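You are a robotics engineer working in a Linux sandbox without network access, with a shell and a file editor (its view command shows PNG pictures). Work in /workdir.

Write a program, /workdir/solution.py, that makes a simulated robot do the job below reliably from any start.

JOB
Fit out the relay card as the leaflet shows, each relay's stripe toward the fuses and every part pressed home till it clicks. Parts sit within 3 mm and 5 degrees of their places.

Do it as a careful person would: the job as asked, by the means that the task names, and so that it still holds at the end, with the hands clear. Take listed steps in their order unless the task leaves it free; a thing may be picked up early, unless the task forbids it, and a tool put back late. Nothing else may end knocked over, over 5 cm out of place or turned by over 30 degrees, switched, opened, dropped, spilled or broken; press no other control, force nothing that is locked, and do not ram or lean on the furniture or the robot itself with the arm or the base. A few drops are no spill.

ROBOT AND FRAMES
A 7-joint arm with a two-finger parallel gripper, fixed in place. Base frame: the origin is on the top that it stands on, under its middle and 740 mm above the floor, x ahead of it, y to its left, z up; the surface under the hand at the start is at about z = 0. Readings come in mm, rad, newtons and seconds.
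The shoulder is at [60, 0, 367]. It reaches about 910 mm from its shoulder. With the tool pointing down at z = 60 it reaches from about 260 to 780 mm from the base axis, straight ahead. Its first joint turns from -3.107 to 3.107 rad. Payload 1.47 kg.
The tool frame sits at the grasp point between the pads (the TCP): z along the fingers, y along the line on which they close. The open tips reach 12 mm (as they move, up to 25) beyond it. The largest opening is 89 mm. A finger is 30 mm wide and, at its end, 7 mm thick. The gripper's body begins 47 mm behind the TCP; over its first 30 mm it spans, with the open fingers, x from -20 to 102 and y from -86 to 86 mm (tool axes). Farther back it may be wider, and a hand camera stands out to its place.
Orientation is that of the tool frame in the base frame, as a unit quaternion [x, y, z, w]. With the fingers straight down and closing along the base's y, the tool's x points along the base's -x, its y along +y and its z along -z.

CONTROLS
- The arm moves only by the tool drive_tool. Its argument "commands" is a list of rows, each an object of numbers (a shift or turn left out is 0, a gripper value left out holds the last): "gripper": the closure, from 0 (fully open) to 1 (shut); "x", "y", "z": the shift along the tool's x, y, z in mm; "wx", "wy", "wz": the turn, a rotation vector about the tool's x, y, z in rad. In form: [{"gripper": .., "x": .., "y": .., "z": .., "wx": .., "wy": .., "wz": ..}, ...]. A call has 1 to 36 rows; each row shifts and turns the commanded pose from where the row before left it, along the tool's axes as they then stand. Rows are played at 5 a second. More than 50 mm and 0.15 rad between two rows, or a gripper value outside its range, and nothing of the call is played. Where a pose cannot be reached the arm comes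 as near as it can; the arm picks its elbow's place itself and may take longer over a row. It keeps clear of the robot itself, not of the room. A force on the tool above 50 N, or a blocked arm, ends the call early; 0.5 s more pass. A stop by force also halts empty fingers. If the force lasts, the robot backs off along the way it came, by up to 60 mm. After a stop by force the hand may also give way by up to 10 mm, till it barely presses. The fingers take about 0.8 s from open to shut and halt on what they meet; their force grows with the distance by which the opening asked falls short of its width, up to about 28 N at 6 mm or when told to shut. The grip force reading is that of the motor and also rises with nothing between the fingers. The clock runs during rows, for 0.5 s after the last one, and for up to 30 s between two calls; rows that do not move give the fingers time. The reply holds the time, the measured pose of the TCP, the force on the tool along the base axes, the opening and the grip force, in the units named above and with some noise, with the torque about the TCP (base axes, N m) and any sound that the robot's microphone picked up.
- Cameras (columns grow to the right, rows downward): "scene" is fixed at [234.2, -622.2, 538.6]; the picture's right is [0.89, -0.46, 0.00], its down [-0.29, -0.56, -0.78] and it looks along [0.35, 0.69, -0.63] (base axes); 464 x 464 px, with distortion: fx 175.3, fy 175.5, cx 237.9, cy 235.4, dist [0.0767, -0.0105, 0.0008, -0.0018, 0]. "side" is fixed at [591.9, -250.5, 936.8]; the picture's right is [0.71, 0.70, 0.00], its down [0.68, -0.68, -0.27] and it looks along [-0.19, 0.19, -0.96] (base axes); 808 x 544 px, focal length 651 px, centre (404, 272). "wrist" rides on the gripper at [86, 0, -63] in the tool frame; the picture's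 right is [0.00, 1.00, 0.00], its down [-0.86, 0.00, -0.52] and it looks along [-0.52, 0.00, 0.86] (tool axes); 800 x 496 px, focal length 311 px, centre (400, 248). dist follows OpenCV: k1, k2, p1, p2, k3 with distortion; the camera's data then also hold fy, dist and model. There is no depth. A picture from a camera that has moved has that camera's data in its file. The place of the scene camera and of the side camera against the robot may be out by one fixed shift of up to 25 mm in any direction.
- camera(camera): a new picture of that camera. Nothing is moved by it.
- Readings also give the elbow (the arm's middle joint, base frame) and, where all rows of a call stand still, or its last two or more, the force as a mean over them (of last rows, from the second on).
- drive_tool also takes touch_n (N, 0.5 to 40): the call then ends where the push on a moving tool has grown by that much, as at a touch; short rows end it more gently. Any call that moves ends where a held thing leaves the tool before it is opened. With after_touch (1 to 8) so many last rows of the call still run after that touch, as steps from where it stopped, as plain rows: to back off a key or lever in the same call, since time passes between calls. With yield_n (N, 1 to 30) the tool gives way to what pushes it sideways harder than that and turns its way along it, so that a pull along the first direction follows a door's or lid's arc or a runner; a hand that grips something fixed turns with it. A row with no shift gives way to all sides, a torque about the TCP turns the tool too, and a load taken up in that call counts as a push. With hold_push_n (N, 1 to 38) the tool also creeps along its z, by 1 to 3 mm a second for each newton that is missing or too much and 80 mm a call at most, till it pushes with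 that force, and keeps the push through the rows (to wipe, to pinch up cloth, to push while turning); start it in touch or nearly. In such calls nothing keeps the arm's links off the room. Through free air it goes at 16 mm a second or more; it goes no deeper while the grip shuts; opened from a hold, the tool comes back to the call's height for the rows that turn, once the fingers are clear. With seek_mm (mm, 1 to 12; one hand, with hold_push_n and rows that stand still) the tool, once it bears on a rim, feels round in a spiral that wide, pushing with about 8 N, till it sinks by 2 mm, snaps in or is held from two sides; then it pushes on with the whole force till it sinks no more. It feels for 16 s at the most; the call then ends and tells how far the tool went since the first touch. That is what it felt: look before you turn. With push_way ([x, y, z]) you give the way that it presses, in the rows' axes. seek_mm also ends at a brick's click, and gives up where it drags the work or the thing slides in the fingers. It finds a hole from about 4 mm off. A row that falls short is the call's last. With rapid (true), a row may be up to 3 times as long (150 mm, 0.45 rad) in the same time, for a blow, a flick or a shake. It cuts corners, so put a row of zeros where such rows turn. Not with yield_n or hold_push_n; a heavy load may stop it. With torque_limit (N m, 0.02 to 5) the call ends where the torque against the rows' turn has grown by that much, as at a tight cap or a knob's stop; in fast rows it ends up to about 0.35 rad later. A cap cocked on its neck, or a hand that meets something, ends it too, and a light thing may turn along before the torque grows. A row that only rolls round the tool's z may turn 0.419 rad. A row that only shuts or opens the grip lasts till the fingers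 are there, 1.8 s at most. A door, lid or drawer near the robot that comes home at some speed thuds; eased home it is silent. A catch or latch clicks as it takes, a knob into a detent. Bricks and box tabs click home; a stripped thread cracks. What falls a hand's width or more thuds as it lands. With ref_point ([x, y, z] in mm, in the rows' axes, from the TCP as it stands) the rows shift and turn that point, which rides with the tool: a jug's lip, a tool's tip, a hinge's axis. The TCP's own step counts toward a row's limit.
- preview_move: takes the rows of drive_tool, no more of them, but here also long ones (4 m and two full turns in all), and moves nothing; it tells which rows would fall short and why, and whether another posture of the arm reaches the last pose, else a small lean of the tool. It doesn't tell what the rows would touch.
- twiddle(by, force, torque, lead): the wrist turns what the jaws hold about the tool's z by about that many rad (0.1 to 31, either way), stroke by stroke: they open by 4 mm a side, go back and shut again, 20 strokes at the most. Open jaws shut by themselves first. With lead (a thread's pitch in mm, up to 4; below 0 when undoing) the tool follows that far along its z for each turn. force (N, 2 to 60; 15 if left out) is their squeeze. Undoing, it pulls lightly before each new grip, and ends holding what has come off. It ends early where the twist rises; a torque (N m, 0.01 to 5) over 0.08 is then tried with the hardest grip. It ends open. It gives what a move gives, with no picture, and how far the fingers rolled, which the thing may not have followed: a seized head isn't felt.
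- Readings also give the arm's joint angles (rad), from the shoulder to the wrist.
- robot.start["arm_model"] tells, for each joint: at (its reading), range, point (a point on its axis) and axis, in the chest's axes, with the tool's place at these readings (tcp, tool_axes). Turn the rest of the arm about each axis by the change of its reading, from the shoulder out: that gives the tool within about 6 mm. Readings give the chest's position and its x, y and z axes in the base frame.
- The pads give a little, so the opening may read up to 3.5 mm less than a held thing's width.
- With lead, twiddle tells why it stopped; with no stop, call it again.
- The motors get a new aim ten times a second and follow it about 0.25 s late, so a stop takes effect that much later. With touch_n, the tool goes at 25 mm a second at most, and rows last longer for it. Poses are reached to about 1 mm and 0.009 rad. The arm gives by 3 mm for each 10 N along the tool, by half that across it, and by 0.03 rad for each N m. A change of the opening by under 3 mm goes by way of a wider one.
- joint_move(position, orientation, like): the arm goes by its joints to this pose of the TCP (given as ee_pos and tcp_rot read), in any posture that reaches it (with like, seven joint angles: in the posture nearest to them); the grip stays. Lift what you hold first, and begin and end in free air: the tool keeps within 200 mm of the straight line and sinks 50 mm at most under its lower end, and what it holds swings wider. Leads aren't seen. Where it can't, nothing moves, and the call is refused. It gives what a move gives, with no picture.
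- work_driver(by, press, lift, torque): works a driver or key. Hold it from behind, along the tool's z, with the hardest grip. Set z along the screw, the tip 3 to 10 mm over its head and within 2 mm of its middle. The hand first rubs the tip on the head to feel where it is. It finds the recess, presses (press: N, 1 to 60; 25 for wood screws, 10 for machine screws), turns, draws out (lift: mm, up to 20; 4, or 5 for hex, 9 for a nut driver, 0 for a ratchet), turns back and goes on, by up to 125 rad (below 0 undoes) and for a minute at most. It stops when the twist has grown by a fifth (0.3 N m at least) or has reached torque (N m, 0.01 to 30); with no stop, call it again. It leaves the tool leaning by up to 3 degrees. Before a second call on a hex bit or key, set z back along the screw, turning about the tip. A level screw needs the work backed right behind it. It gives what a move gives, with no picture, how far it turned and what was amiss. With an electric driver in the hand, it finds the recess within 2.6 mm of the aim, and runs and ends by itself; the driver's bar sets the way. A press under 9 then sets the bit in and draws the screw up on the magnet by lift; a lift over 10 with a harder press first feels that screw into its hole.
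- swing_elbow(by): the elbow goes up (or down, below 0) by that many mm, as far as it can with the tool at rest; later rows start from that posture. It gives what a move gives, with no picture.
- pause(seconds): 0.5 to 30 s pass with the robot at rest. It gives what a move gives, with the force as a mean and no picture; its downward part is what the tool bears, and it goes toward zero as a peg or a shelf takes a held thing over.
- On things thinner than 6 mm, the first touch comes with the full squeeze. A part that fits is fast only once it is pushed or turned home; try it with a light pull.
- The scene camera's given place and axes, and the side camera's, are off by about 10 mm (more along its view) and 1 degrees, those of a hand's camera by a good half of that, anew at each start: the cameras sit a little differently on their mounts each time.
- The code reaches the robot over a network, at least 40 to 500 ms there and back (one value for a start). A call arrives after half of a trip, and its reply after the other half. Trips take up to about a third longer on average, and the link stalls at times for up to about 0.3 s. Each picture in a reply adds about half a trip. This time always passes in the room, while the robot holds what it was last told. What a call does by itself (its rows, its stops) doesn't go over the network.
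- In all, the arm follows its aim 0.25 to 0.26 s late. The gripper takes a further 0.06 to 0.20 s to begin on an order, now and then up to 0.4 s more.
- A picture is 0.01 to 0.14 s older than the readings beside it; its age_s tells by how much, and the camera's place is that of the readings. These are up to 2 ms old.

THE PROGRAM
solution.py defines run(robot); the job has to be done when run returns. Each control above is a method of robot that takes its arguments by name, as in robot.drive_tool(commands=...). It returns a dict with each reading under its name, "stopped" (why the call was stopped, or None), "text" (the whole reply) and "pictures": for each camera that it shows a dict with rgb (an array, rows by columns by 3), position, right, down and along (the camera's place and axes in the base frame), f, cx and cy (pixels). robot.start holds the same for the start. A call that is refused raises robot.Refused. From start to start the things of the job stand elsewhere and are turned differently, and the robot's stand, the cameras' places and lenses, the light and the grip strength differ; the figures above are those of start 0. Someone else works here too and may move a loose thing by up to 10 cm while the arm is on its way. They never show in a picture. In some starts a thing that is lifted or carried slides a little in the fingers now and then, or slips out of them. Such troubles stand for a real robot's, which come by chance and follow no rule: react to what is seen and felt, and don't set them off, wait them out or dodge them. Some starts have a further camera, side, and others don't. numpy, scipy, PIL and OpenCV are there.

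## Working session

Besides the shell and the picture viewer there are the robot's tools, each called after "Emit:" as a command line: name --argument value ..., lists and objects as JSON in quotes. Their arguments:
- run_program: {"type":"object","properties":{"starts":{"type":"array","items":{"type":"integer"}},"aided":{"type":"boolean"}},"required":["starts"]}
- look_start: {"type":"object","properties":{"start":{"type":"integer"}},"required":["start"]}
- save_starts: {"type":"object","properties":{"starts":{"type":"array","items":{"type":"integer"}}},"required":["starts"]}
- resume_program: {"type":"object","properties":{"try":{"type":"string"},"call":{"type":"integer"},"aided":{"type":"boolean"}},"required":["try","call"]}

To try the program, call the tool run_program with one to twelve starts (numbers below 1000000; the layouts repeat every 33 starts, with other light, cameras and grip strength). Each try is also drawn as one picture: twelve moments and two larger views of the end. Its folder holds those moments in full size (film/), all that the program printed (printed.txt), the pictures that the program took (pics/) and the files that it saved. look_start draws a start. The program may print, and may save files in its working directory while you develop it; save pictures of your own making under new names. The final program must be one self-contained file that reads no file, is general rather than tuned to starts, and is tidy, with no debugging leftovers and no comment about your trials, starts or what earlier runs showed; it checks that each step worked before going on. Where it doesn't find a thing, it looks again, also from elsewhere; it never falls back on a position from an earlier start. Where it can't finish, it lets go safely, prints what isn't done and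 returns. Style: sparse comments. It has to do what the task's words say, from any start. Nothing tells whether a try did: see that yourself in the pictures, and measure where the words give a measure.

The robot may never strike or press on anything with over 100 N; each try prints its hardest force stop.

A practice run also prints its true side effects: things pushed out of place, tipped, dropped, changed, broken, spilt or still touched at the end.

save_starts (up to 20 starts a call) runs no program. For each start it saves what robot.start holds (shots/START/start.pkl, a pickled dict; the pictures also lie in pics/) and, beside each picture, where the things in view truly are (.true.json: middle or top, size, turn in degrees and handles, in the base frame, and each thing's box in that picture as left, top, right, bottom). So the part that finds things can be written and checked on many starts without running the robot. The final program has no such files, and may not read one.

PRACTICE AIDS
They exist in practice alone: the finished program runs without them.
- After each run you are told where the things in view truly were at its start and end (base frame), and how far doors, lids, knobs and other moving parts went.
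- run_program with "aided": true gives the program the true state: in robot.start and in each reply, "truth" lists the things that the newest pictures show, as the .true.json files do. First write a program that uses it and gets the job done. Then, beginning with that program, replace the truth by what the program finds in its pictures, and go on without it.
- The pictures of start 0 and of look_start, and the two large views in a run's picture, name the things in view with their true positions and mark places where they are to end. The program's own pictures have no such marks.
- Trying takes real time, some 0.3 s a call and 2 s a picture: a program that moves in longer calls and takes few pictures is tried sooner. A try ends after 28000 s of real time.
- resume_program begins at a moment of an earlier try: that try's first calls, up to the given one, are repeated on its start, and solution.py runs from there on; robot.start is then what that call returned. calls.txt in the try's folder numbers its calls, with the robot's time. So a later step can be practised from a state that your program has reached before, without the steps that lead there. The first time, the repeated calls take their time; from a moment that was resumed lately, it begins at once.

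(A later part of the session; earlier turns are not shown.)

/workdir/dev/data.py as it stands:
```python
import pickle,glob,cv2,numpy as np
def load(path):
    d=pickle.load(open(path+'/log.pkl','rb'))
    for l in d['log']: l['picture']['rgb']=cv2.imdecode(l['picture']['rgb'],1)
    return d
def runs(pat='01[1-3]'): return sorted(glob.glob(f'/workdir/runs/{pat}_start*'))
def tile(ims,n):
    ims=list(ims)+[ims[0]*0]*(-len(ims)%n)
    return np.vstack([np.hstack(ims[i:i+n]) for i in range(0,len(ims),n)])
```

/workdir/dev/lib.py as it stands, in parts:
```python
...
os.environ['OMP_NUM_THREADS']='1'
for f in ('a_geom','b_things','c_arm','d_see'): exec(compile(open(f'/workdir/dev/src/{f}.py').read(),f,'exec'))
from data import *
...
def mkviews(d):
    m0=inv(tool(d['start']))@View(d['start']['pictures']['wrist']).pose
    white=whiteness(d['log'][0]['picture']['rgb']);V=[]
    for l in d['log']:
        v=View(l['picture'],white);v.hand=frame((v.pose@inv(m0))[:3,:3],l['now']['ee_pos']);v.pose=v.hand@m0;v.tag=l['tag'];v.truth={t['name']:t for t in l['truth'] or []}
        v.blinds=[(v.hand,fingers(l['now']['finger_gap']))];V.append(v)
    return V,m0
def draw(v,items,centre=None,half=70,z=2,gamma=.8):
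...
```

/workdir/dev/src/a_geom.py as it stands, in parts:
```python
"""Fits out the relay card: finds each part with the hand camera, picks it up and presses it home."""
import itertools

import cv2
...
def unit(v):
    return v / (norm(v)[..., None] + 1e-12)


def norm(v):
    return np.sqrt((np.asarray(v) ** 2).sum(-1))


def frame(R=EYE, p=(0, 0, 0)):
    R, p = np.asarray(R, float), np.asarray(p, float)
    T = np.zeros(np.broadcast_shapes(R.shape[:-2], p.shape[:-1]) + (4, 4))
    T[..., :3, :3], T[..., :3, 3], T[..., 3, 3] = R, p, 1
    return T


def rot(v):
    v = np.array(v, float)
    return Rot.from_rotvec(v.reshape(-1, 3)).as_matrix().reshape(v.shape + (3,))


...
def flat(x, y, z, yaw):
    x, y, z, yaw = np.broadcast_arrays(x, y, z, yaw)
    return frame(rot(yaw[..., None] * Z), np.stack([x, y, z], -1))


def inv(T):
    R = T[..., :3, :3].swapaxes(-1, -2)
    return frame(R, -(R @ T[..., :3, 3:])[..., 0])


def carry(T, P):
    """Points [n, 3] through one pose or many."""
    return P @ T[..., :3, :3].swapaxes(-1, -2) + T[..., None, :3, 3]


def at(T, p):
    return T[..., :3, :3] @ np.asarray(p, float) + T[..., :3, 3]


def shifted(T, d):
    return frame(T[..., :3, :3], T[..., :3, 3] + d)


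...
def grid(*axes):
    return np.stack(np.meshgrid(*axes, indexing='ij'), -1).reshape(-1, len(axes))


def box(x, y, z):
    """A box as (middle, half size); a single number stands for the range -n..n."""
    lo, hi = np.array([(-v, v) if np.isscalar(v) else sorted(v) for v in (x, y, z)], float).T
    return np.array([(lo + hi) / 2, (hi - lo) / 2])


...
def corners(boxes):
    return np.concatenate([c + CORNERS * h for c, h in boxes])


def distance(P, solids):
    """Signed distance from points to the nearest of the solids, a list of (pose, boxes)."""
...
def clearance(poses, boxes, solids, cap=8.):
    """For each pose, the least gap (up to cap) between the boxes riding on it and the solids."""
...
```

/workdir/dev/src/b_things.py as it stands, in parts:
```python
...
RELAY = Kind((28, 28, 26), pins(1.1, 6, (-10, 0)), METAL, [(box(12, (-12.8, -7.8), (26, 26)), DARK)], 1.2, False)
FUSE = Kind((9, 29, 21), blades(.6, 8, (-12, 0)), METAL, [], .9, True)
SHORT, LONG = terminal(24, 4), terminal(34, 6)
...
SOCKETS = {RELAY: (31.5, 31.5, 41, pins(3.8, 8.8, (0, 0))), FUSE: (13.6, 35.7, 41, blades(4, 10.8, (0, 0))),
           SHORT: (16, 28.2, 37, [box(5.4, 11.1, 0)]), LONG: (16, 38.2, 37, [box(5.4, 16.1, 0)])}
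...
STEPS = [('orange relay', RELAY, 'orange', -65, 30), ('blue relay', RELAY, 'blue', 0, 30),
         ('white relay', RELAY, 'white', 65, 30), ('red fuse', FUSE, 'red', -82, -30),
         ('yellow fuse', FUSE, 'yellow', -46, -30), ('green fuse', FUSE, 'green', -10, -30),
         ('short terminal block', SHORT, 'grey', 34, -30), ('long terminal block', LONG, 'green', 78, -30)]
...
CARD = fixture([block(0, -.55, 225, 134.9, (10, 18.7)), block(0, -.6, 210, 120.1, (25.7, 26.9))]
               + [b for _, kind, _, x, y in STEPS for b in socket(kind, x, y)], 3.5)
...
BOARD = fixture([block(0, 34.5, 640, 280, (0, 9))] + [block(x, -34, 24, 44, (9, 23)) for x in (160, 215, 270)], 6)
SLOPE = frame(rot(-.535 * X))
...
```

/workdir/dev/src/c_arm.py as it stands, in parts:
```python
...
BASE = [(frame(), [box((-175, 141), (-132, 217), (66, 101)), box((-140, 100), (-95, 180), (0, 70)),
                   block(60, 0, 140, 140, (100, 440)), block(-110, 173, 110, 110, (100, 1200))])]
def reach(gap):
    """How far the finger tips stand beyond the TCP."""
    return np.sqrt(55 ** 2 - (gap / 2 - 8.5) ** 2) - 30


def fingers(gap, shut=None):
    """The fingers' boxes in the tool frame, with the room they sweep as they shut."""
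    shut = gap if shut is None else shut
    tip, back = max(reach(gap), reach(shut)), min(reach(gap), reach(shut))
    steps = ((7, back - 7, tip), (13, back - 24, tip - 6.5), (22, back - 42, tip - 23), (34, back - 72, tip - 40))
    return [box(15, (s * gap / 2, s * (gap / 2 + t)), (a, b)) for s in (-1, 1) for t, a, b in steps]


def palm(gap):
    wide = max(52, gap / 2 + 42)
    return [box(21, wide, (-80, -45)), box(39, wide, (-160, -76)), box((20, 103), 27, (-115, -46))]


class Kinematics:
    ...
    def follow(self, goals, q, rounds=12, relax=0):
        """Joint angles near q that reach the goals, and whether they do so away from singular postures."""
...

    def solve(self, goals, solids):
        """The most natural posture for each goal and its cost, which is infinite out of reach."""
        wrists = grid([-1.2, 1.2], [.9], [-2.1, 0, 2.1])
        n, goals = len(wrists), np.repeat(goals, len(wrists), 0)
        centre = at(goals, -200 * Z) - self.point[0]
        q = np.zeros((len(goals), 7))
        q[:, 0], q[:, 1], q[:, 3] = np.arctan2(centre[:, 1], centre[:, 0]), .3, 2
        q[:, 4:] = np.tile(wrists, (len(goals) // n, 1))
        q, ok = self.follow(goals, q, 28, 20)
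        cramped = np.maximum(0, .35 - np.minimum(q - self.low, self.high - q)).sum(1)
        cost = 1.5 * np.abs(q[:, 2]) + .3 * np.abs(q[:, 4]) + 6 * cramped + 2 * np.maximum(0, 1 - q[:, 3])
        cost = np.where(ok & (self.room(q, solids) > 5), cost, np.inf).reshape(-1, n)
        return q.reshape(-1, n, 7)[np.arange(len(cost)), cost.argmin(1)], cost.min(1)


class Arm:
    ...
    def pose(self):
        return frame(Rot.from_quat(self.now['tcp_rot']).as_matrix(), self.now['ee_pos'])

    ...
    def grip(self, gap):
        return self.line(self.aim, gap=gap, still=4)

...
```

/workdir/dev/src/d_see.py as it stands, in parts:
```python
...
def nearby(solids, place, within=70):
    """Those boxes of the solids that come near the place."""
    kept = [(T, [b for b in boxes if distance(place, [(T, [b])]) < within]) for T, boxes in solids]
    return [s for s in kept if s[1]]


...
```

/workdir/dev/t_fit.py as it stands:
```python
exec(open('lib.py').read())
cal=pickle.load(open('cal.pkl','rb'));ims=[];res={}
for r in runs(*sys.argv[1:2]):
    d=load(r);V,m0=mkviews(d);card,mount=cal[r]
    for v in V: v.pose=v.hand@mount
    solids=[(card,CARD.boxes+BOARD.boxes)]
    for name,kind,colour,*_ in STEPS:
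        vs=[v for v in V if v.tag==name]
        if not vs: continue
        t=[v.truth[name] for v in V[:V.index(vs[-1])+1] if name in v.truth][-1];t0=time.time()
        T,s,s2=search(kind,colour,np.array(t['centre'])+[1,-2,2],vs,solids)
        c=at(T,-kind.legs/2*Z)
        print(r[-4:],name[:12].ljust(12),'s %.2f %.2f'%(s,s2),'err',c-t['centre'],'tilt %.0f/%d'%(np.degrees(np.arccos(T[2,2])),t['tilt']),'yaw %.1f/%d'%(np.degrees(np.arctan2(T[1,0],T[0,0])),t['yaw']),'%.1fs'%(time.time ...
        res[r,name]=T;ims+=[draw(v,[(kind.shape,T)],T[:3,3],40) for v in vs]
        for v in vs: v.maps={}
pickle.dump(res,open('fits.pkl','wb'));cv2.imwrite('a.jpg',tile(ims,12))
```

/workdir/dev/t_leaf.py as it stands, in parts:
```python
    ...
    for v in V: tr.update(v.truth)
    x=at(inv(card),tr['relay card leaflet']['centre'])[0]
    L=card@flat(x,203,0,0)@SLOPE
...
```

```bash
cd /workdir/dev; rm -f src/d_view0.py; mv src/x_collect.py x_collect.py
cat > src/e_plan.py <<'E'


# ---------------------------------------------------------------- the scene and the choice of grips

Plan = collections.namedtuple('Plan', 'cost grip gap way q')
FACES = frame(rot(np.array([0 * Z, Y, -Y, X, -X, 2 * X]) * np.pi / 2))
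# How unwelcome it is to leave a part upright, on each of its sides, or on its head.
RESTS = {RELAY: (0, 6, 6, 6, 6, 12), FUSE: (99, 0, 0, 8, 8, 10), SHORT: (0, 3, 3, 5, 5, 12), LONG: (0, 3, 3, 7, 7, 12)}


class Part:
    def __init__(self, name, kind, colour, x, y):
        self.name, self.kind, self.colour = name, kind, colour
        self.seat = flat(x, y, SOCKETS[kind][2] + kind.half[2], 0)
        self.pose, self.leads, self.range = None, [], np.inf
        self.sure = self.clicked = self.home = False


def lean(hands):
    return np.arccos(np.clip(-hands[..., 2, 2], -1, 1))


def span(kind, grip):
    """The part's width between the pads; a grip is the part's pose in the tool frame."""
    return 2 * kind.half[np.abs(grip[1, :3]).argmax()]


@functools.cache
def holds(kind, axis):
    """The grips across the part's x or y, what each costs for its hold, and the family it belongs to."""
    tip, (wide, high) = reach(2 * kind.half[axis]), kind.half[[1 - axis, 2]]
    step, x, z = grid(np.arange(48), np.arange(-24, 25, 4), tip + np.arange(-14, 18, .7)).T
    grips = frame(rot((step[:, None] / 24 + 1) * np.pi * Y), np.c_[x, 0 * x, z])
    face = grid(np.linspace(-1, 1, 25)[1::2] * wide, [0], np.linspace(-1, 1, 25)[1::2] * high)
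    P = carry(grips, face)
    touch = np.clip(np.minimum(15 - np.abs(P[..., 0]), tip - P[..., 2]) + .5, 0, 1)
    area = touch.mean(1) * 4 * wide * high
    middle = touch @ face / (touch.sum(1, keepdims=True) + 1e-6)
    cost = 90 / (area + 1e-6) + np.abs(middle[:, 0]) / 5 + np.abs(middle[:, 2] - high / 4) / 10 + np.abs(x) / 60
    keep = area > 28
    return (np.concatenate([grips[keep] @ flat(0, 0, 0, (1 - axis + k) * np.pi / 2) for k in (0, 2)]),
            np.tile(cost[keep], 2), np.r_[step[keep], step[keep] + 48])


class Scene:
    """What is known to stand where."""

    def __init__(self, card):
        self.card = self.board = card
        self.leaflet = None
        self.doubt = 80
        self.parts = [Part(*step) for step in STEPS]

    def ground(self):
        return [(self.board, [box(2000, 2000, (-50, 0)), BOARD.boxes[0]])]

    def tall(self):
        """The robot's stand, the wall with its shelf, and the leaflet or the room in which it may be."""
        d = self.doubt
        room = [box(2000, (410 - d, 900), (0, 2000)), box(2000, (150 - d, 900), (680, 2000))]
        leaflet = self.leaflet, [box(213, (-2, 200), (0, 306))]
        if self.leaflet is None:
            leaflet = self.board @ flat(0, 193 - d, 0, 0) @ SLOPE, [box(310 + d, (0, 200), (0, 315))]
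        return BASE + [(self.board, room), leaflet]

    def things(self, *but):
        return (self.tall() + [(self.board, BOARD.boxes[1:]), (self.card, CARD.boxes)]
                + [(p.pose, p.kind.boxes) for p in self.parts if p.pose is not None and p not in but])

    def solids(self, *but):
        return self.ground() + self.things(*but)

    def tightness(self, hands, width, gap, things, least):
        """What it costs to bring the hand so near to things; infinite where it might touch them."""
        cost = np.where(lean(hands) < 1.2, 0, np.inf)
        tips = fingers(gap, width)
        for boxes, solids, need, scale, weight in ((tips, self.ground(), least, .5, .3), (tips, things, least, 2, 2.5),
                                                   (palm(gap), self.ground() + things, 4, 4, 2)):
            i = np.flatnonzero(np.isfinite(cost))
            spare = clearance(hands[i], boxes, solids, need + 3 * scale) - need
            cost[i] += np.where(spare < 0, np.inf, weight * (np.exp(-spare / scale) - .05))
        return cost

    def landings(self, kind, grips, width):
        """For each grip and each face, the part's pose lying on it at the origin, and what that costs."""
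        rests = shifted(FACES, -Z * carry(FACES, corners(kind.boxes))[..., 2].min(1, keepdims=True))
        hands = rests @ inv(grips)[:, None]
        drop = np.maximum(0, np.maximum(*(need - carry(hands, corners(boxes))[..., 2].min(-1) for boxes, need in
                                          ((fingers(width + 10, width), .8), (palm(width + 10), 8)))))
        cost = RESTS[kind] + 2 * lean(hands) ** 2 + 3 * np.minimum(drop, 2) + drop / 2
        return shifted(rests, drop[..., None] * Z), np.where(lean(hands) < 1.15, cost, np.inf)

    def way_out(self, part, pose, grip, gap, things):
        """A direction in which the open hand can come and the part can leave, if there is one."""
        hand, steps = pose @ inv(grip), np.array([[4], [10], [18], [28], [38], [50]])
        boxes = fingers(gap) + palm(gap)
        rub = min(clearance(pose[None], part.kind.boxes, things)[0], 1) - 1.5
        for way in unit(Z - hand[2, 1] * hand[:3, 1]), -hand[:3, 2]:
            path = shifted(hand, np.vstack([steps * way, 50 * way + 2 * steps * Z]))
            if (clearance(path, boxes, things).min() > .8 and way[2] > .3
                    and clearance(path @ grip, part.kind.boxes, things).min() > rub):
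                return way
        return None

    def plans(self, kin, part, pose, direct, but=()):
        """Ways to pick the part up, best first: to go straight into its socket, or to be set down better."""
        kind, things, options = part.kind, self.things(part, *but), []
        for axis in 0, 1:
            grips, cost, family = holds(kind, axis)
            width, hands = 2 * kind.half[axis], pose @ inv(grips)
            i = np.flatnonzero((lean(hands) < 1.2) & ((grips[:, 2, 2] < -.45) | (not direct)))
            i = i[clearance(hands[i], fingers(width + 6, width)[::4], self.ground(), 2.) >= 1]
            for gap in width + 14, width + 6:
                picks = cost[i] + .7 * lean(hands[i]) ** 2 + self.tightness(hands[i], width, gap, nearby(things, pose[:3, 3], 230), 1)
                j, picks = i[np.isfinite(picks)], picks[np.isfinite(picks)] + 1.2 * (gap < width + 10)
                for goal in self.card @ part.seat @ kind.turns if direct else [None]:
                    if direct:
                        ends = goal @ inv(grips[j])
                        total = picks + 2.5 * lean(ends) ** 2 + self.tightness(ends, width, width + 9, things, 2.5)
                    else:
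                        total = picks + self.landings(kind, grips[j], width)[1].min(1)
                    order = np.argsort(total)[:np.isfinite(total).sum()]
                    best = order[np.unique(family[j][order], return_index=True)[1]]
                    options += [(total[k], grips[j[k]], gap, goal) for k in best]
        options.sort(key=lambda o: o[0])
        for first in range(0, len(options), 60):
            cost, grips, gaps, goals = map(np.array, zip(*options[first:first + 60]))
            q, effort = kin.solve(pose @ inv(grips), self.solids())
            cost += .6 * (effort + (kin.solve(goals @ inv(grips), self.solids())[1] if direct else 0))
            for k in np.argsort(cost)[:np.isfinite(cost).sum()]:
                way = self.way_out(part, pose, grips[k], gaps[k], things)
                if way is not None and kin.rises(shifted(pose @ inv(grips[k]), 50 * way), q[k]):
                    yield Plan(cost[k], grips[k], gaps[k], way, q[k])

    def places(self, kin, part, grip):
        """Poses in which to set the held part down in the open, best first, with the arm's posture."""
        spots = carry(self.board, grid(np.arange(-290, 291, 20), np.arange(-75, 146, 20), [9]))
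        out = norm(spots[:, :2])
        worth = (np.abs(out - 450) / 80 + 6 * np.exp(-distance(spots, self.things(part)) / 25)
                 + 6 * np.exp(-distance(spots + 100 * Z, self.tall()) / 60))
        worth[distance(spots, self.things(part)) < 36] = np.inf
        width, chosen = span(part.kind, grip), []
        while len(chosen) < 5 and np.isfinite(worth.min()):
            chosen.append((spots[worth.argmin()], worth.min()))
            worth[norm(spots - chosen[-1][0]) < 70] = np.inf
        rests, costs = (a[0] for a in self.landings(part.kind, grip[None], width))
        for face in np.argsort(costs)[:np.isfinite(costs).sum()]:
            poses = np.reshape([flat(*p, np.arange(12) * np.pi / 6) @ rests[face] for p, _ in chosen], (-1, 4, 4))
            hands = poses @ inv(grip)
            q, effort = kin.solve(hands, self.solids())
            cost = np.repeat([w for _, w in chosen], 12) + effort / 2
            cost += self.tightness(hands, width, width + 10, self.things(part), .3)
            for k in np.argsort(cost)[:np.isfinite(cost).sum()]:
                if kin.rises(hands[k], q[k]):
                    yield poses[k], q[k]
E
python3 - <<'E'
s=open('/workdir/dev/src/a_geom.py').read()
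s=s.replace("import itertools\n","import collections\nimport functools\nimport itertools\n")
open('/workdir/dev/src/a_geom.py','w').write(s)
s=open('/workdir/dev/src/c_arm.py').read()
s=s.replace('''    def solve(self, goals, solids):''','''    def rises(self, T, q):
        """Whether the tool can go straight up from T, in a posture near q."""
        return self.follow(shifted(T, Z * [[0], [45], [90]]), np.tile(q, (3, 1)))[1].all()

    def solve(self, goals, solids):''')
open('/workdir/dev/src/c_arm.py','w').write(s)
s=open('/workdir/dev/lib.py').read()
s=s.replace("'d_see')","'d_see','e_plan')")
open('/workdir/dev/lib.py','w').write(s)
E
cat > t_plan.py <<'E'
exec(open('lib.py').read())
cal=pickle.load(open('cal.pkl','rb'));fits=pickle.load(open('fits.pkl','rb'))
def desc(S,p,pose,pl):
    if pl is None: return 'NONE'
    H=pose@inv(pl.grip)
    return 'c%.1f w%d g%d lean %.0f/%.0f x%.0f z%.1f up%d'%(pl.cost,span(p.kind,pl.grip),pl.gap,np.degrees(lean(H))*np.sign(H[2,0]+1e-3),np.degrees(np.arccos(-pl.grip[2,2])),pl.grip[0,3],pl.grip[2,3],pl.way[2]>.99)
for r in runs(*sys.argv[1:2]):
    d=pickle.load(open(r+'/log.pkl','rb'));card,mount=cal[r];kin=Kinematics(d['start'])
    tr={}
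    for l in d['log']: tr.update({t['name']:t for t in l['truth']})
    S=Scene(card);S.doubt=10;c=at(inv(card),tr['relay card leaflet']['centre']);S.leaflet=card@flat(c[0],c[1]-96.5,0,0)@SLOPE
    for p in S.parts: p.pose=fits.get((r,p.name))
    print(r[-8:],int(r.split('start')[1])%33)
    for p in S.parts:
        if p.pose is None: continue
        t0=time.time();pl=next(S.plans(kin,p,p.pose,True),None);s=desc(S,p,p.pose,pl)
        if pl is None or p.kind is RELAY and p.pose[2,2]<.9 or pl.cost>9:
            pl=next(S.plans(kin,p,p.pose,False),None);s+=' | stage '+desc(S,p,p.pose,pl)
            if pl:
                P,q=next(S.places(kin,p,pl.grip));s+=' -> %s tilt %.0f '%(at(inv(card),P[:3,3]).round(),np.degrees(np.arccos(P[2,2])))+desc(S,p,P,next(S.plans(kin,p,P,True),None))
        print('  ',p.name[:11].ljust(11),'t%3.0f'%np.degrees(np.arccos(p.pose[2,2])),s,'%.0fs'%(time.time()-t0))
        p.pose=card@p.seat
E
(python3 t_plan.py 011 > p1.txt 2>&1 &  python3 t_fit.py > fit.txt; wait); cat p1.txt
```

```text
_start36 3
_start37 4
_start52 19
```

```bash
cd /workdir/dev; (python3 t_plan.py '01[12]_start[3579]?*/../.' > /dev/null 2>&1); sed -i 's#def runs(pat=.*#def runs(pat="01[1-2]",half=None): return sorted(glob.glob(f"/workdir/runs/{pat}_start*"))[slice(None) if half is None else slice(int(half),None,2)]#' data.py; sed -i 's/sys.argv\[1:2\]/sys.argv[1:3]/' t_plan.py; (python3 t_plan.py '01[12]' 0 > p1.txt 2>&1 & python3 t_plan.py '01[12]' 1 > p2.txt 2>&1; wait); cat p1.txt p2.txt
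```

```text
_start36 3
   orange rela t 90 NONE | stage c8.7 w28 g42 lean -8/97 x-4 z25.4 up1 -> [ 10. 125.  23.] tilt 90 c6.6 w28 g42 lean 38/52 x8 z26.8 up1 4s
   blue relay  t  1 c0.9 w28 g42 lean -15/15 x4 z21.9 up1 9s
   white relay t  1 c0.3 w28 g42 lean 1/0 x0 z19.1 up1 13s
   red fuse    t 90 c5.5 w29 g43 lean 60/30 x-12 z24.0 up1 2s
   yellow fuse t 91 c5.4 w29 g43 lean 61/30 x-12 z23.3 up1 1s
   green fuse  t 91 c4.6 w29 g43 lean 68/22 x-12 z24.0 up1 1s
   short termi t  2 c1.4 w24 g38 lean -10/8 x0 z24.2 up1 11s
   long termin t  1 c1.1 w15 g29 lean -1/0 x0 z27.8 up1 10s
_start52 19
   orange rela t  1 c0.5 w28 g42 lean -1/0 x0 z19.1 up1 10s
   blue relay  t 61 c5.6 w28 g42 lean 17/45 x0 z30.3 up1 | stage c4.9 w28 g42 lean 24/37 x-16 z26.8 up1 -> [-290.  145.   32.] tilt 0 c0.3 w28 g42 lean 0/0 x0 z19.1 up1 15s
   white relay t  0 c0.3 w28 g42 lean -0/0 x0 z19.1 up1 10s
   red fuse    t 90 NONE | stage NONE 1s
   yellow fuse t 91 c6.4 w29 g43 lean 61/30 x-12 z23.3 up1 1s
   green fuse  t 91 NONE | stage c1.3 w29 g43 lean 1/90 x0 z22.6 up1 -> [-290.  145.   13.] tilt 90 NONE 3s
   short termi t  1 c0.8 w15 g29 lean 1/0 x0 z25.7 up1 13s
   long termin t  2 c0.5 w15 g29 lean 2/0 x0 z23.6 up1 15s
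_start71 5
   orange rela t  0 c1.0 w28 g42 lean -7/8 x0 z21.9 up1 14s
   blue relay  t  1 c0.3 w28 g42 lean -1/0 x0 z19.1 up1 12s
   white relay t  0 c0.4 w28 g42 lean -0/0 x0 z19.1 up1 8s
   red fuse    t 91 NONE | stage NONE 1s
   yellow fuse t 91 NONE | stage NONE 2s
   green fuse  t 91 NONE | stage c1.2 w29 g43 lean 1/90 x-4 z21.9 up1 -> [-190.  105.   13.] tilt 90 NONE 3s
   short termi t  2 c0.9 w24 g38 lean -2/0 x0 z23.5 up1 11s
   long termin t  1 c0.8 w15 g29 lean 1/0 x0 z23.6 up1 12s
_start76 10
   orange rela t  1 c0.4 w28 g42 lean 1/0 x0 z19.1 up1 12s
   blue relay  t  1 c0.4 w28 g42 lean 1/0 x0 z19.1 up1 9s
   white relay t  1 c0.3 w28 g42 lean -1/0 x0 z19.1 up1 9s
   red fuse    t 92 c6.0 w29 g43 lean 54/37 x-12 z25.4 up1 1s
   yellow fuse t 91 NONE | stage c1.3 w29 g43 lean -1/90 x0 z22.6 up1 -> [-190.  105.   13.] tilt 90 NONE 2s
   green fuse  t 91 c8.2 w29 g43 lean 46/45 x-8 z28.9 up1 1s
   short termi t  1 c0.8 w15 g29 lean -1/0 x0 z25.7 up1 9s
   long termin t  1 c0.5 w15 g29 lean -1/0 x0 z23.6 up1 12s
_start82 16
   orange rela t 90 NONE | stage c7.9 w28 g42 lean -23/113 x12 z13.5 up1 -> [-290.  145.   23.] tilt 90 NONE 3s
   blue relay  t  1 c1.3 w28 g42 lean 7/8 x0 z21.9 up1 7s
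   white relay t  1 c0.3 w28 g42 lean 1/0 x0 z19.1 up1 10s
   red fuse    t 92 c6.4 w29 g43 lean 62/30 x-12 z25.4 up1 1s
   yellow fuse t 90 NONE | stage c1.2 w29 g43 lean -1/90 x0 z22.6 up1 -> [-290.  145.   13.] tilt 90 NONE 2s
   green fuse  t 91 c6.9 w29 g43 lean 46/45 x-8 z27.5 up1 1s
   short termi t  1 c1.0 w15 g29 lean -1/0 x0 z25.7 up1 11s
   long termin t 90 c4.2 w34 g48 lean 60/30 x-8 z26.4 up1 1s
_start88 22
   orange rela t 58 c5.1 w28 g42 lean 14/45 x0 z28.9 up1 | stage c3.5 w28 g42 lean 21/37 x-12 z24.0 up1 -> [-290.  145.   32.] tilt 0 c0.7 w28 g42 lean 0/0 x0 z19.1 up1 15s
   blue relay  t  1 c2.1 w28 g42 lean -22/22 x4 z24.0 up1 6s
   white relay t  2 c0.3 w28 g42 lean 2/0 x0 z19.1 up1 10s
   red fuse    t 90 NONE | stage c1.3 w29 g43 lean -1/90 x0 z21.9 up1 -> [-170.  125.   13.] tilt 90 NONE 2s
   yellow fuse t 90 NONE | stage c1.3 w29 g43 lean -1/90 x0 z22.6 up1 -> [-170.  125.   13.] tilt 90 NONE 2s
   green fuse  t107 NONE | stage c5.1 w29 g43 lean 33/135 x-8 z27.5 up0 -> [-290.  145.   13.] tilt 90 c9.7 w29 g43 lean -37/53 x4 z28.9 up1 2s
   short termi t  1 c1.6 w15 g29 lean 9/8 x-4 z22.9 up1 9s
   long termin t  1 c0.6 w15 g29 lean 1/0 x0 z23.6 up1 10s
_start96 30
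   orange rela t 89 c6.9 w28 g42 lean -37/53 x-8 z26.8 up1 | stage c4.8 w28 g42 lean 52/37 x0 z24.7 up1 -> [-170.  125.   32.] tilt 0 c0.8 w28 g42 lean 0/0 x0 z19.1 up1 15s
   blue relay  t  1 c1.3 w28 g42 lean -9/8 x0 z21.9 up1 10s
   white relay t  1 c0.4 w28 g42 lean 1/0 x0 z19.1 up1 9s
   red fuse    t 70 c4.5 w29 g43 lean 41/30 x-8 z28.2 up1 1s
   yellow fuse t 91 NONE | stage c5.5 w29 g35 lean 16/75 x-16 z24.0 up1 -> [-170.  125.   13.] tilt 90 NONE 1s
   green fuse  t 91 NONE | stage NONE 0s
   short termi t 89 NONE | stage c7.9 w24 g38 lean -1/90 x-12 z29.1 up1 -> [-170.  125.   16.] tilt 90 NONE 2s
   long termin t 88 c4.1 w34 g48 lean 65/22 x-8 z27.1 up1 1s
_start37 4
   orange rela t  1 c0.3 w28 g42 lean -1/0 x0 z19.1 up1 11s
   blue relay  t 90 NONE | stage NONE 2s
   white relay t  1 c0.3 w28 g42 lean 1/0 x0 z19.1 up1 10s
   red fuse    t 89 NONE | stage c1.2 w29 g43 lean 1/90 x-4 z21.9 up1 -> [290. 125.  13.] tilt 90 NONE 3s
   yellow fuse t 91 NONE | stage c1.1 w29 g43 lean 1/90 x0 z21.9 up1 -> [210.  85.  13.] tilt 90 NONE 3s
   green fuse  t 71 c4.7 w29 g43 lean 56/15 x-12 z21.2 up1 1s
   short termi t  2 c0.8 w15 g29 lean 2/0 x0 z25.7 up1 11s
   long termin t  0 c0.7 w15 g29 lean 0/0 x0 z25.7 up1 13s
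_start67 1
   orange rela t  1 c1.2 w28 g42 lean -7/8 x0 z21.9 up1 10s
   blue relay  t  1 c1.4 w28 g42 lean 7/8 x0 z21.9 up1 9s
   white relay t  0 c1.1 w28 g42 lean -15/15 x4 z21.9 up1 9s
   red fuse    t 90 c7.8 w29 g43 lean 45/45 x-8 z28.2 up1 1s
   yellow fuse t 99 c11.1 w29 g35 lean 62/37 x-12 z26.1 up0 | stage c1.9 w29 g43 lean -13/98 x0 z24.7 up0 -> [-290.  145.   13.] tilt 90 c7.6 w29 g43 lean 53/37 x-8 z28.9 up1 2s
   green fuse  t 91 c6.0 w29 g43 lean 61/30 x-12 z24.0 up1 1s
   short termi t  1 c2.4 w15 g29 lean -22/22 x8 z24.3 up1 14s
   long termin t 25 c1.9 w15 g29 lean -18/8 x0 z25.0 up1 12s
_start74 8
   orange rela t  0 c1.7 w28 g42 lean -15/15 x4 z21.9 up1 14s
   blue relay  t  1 c0.3 w28 g42 lean 1/0 x0 z19.1 up1 12s
   white relay t  1 c1.2 w28 g42 lean -8/8 x0 z21.9 up1 10s
   red fuse    t 90 NONE | stage c5.4 w29 g35 lean -8/82 x4 z24.7 up1 -> [-90. 125.  13.] tilt 90 c8.3 w29 g43 lean 45/45 x-8 z27.5 up1 2s
   yellow fuse t 90 NONE | stage c1.1 w29 g43 lean 0/90 x0 z21.9 up1 -> [-90. 125.  13.] tilt 90 c11.7 w29 g43 lean -30/60 x4 z28.2 up1 4s
   green fuse  t 91 NONE | stage c1.2 w29 g43 lean -1/90 x0 z21.9 up1 -> [-90. 125.  13.] tilt 90 c7.3 w29 g43 lean 45/45 x-8 z27.5 up1 3s
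   short termi t  1 c3.2 w15 g29 lean 30/30 x-4 z15.2 up1 12s
   long termin t  1 c0.5 w15 g29 lean 1/0 x0 z23.6 up1 13s
_start81 15
   orange rela t  1 c2.0 w28 g42 lean 8/8 x0 z21.9 up1 10s
   blue relay  t  1 c0.3 w28 g42 lean -1/0 x0 z19.1 up1 10s
   white relay t  1 c1.0 w28 g42 lean 1/0 x0 z19.1 up1 10s
   red fuse    t 91 NONE | stage c2.3 w29 g43 lean 1/90 x-12 z22.6 up1 -> [-290.  145.   13.] tilt 90 NONE 2s
   yellow fuse t 91 c6.9 w29 g43 lean 61/30 x-12 z24.0 up1 1s
   green fuse  t 91 NONE | stage c1.4 w29 g43 lean 1/90 x0 z22.6 up1 -> [-150.  125.   13.] tilt 90 NONE 3s
   short termi t 91 c3.8 w15 g29 lean 68/22 x-4 z27.8 up1 2s
   long termin t  1 c0.5 w15 g29 lean -1/0 x0 z23.6 up1 12s
_start83 17
   orange rela t  1 c0.3 w28 g42 lean -1/0 x0 z19.1 up1 8s
   blue relay  t  1 c0.3 w28 g42 lean 1/0 x0 z19.1 up1 12s
   white relay t  1 c0.4 w28 g42 lean 1/0 x0 z19.1 up1 10s
   red fuse    t 63 c3.8 w29 g43 lean 49/15 x-12 z22.6 up0 2s
   yellow fuse t 90 NONE | stage c1.6 w29 g43 lean -1/90 x0 z22.6 up1 -> [-210.   85.   13.] tilt 90 NONE 3s
   green fuse  t 92 NONE | stage c1.3 w29 g43 lean 2/90 x0 z22.6 up1 -> [-210.   85.   13.] tilt 90 NONE 2s
   short termi t  1 c0.8 w15 g29 lean 1/0 x0 z25.7 up1 11s
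   long termin t  0 c0.5 w15 g29 lean 0/0 x0 z23.6 up1 13s
_start94 28
   orange rela t  0 c1.6 w28 g42 lean -8/8 x0 z21.9 up1 12s
   blue relay  t  1 c0.3 w28 g42 lean 1/0 x0 z19.1 up1 8s
   white relay t  1 c0.3 w28 g42 lean 1/0 x0 z19.1 up1 8s
   red fuse    t 90 NONE | stage c1.3 w29 g43 lean -1/90 x-4 z21.9 up1 -> [-150.  125.   13.] tilt 90 c5.4 w29 g43 lean 60/30 x-12 z23.3 up1 2s
   yellow fuse t 90 NONE | stage c1.7 w29 g43 lean 0/90 x8 z22.6 up1 -> [-150.  125.   13.] tilt 90 NONE 2s
   green fuse  t 91 NONE | stage c5.3 w29 g35 lean -1/90 x4 z26.1 up1 -> [-150.  125.   13.] tilt 90 c7.7 w29 g43 lean 45/45 x-8 z27.5 up1 2s
   short termi t  0 c1.8 w15 g29 lean 15/15 x-4 z24.3 up1 10s
   long termin t 90 NONE | stage c7.8 w15 g29 lean 7/98 x0 z11.7 up1 -> [-150.  125.   26.] tilt 90 c5.8 w15 g29 lean 45/45 x-4 z22.9 up1 7s
```

```bash
cd /workdir/dev; cat > t_show.py <<'E'
exec(open('lib.py').read())
cal=pickle.load(open('cal.pkl','rb'));fits=pickle.load(open('fits.pkl','rb'));ims=[]
for n,name in (('52','red fuse'),('71','red fuse'),('71','yellow fuse'),('96','green fuse'),('37','blue relay'),('82','orange relay')):
    r=[r for r in runs() if r.endswith('start'+n)][0];d=load(r);V,m0=mkviews(d);card,mount=cal[r];T=fits[r,name]
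    print(n,name,(inv(card)@T)[:3].round(2).tolist(),T[:3,3])
    for v in V:
        if v.tag==name: v.pose=v.hand@mount;ims.append(draw(v,[],T[:3,3],130,1))
cv2.imwrite('a.jpg',tile(ims,6))
E
python3 t_show.py
```

```text
52 red fuse [[0.0, -0.23, -0.97, 176.28], [0.01, -0.97, 0.23, 3.58], [-1.0, -0.01, -0.0, 13.26]] [506.44 279.22  13.49]
71 red fuse [[0.0, 0.76, -0.65, 235.23], [0.02, -0.65, -0.76, -72.28], [-1.0, -0.01, -0.02, 13.42]] [665.29 203.34  13.71]
71 yellow fuse [[-0.02, 0.66, 0.75, 380.48], [0.02, 0.75, -0.66, -10.85], [-1.0, -0.0, -0.02, 3.88]] [810.55 264.77   4.17]
96 green fuse [[0.01, 0.38, -0.92, 229.46], [0.02, -0.92, -0.38, -71.4], [-1.0, -0.02, -0.02, 13.22]] [ 540.53 -250.78   13.32]
37 blue relay [[0.99, -0.04, 0.11, -242.53], [-0.11, 0.01, 0.99, 227.36], [-0.04, -1.0, 0.01, 12.3]] [ 712.74 -502.81   12.06]
82 orange relay [[0.78, 0.01, -0.63, -357.85], [-0.63, -0.0, -0.78, 57.71], [-0.01, 1.0, 0.0, 13.81]] [-27.87 284.06  13.93]
```

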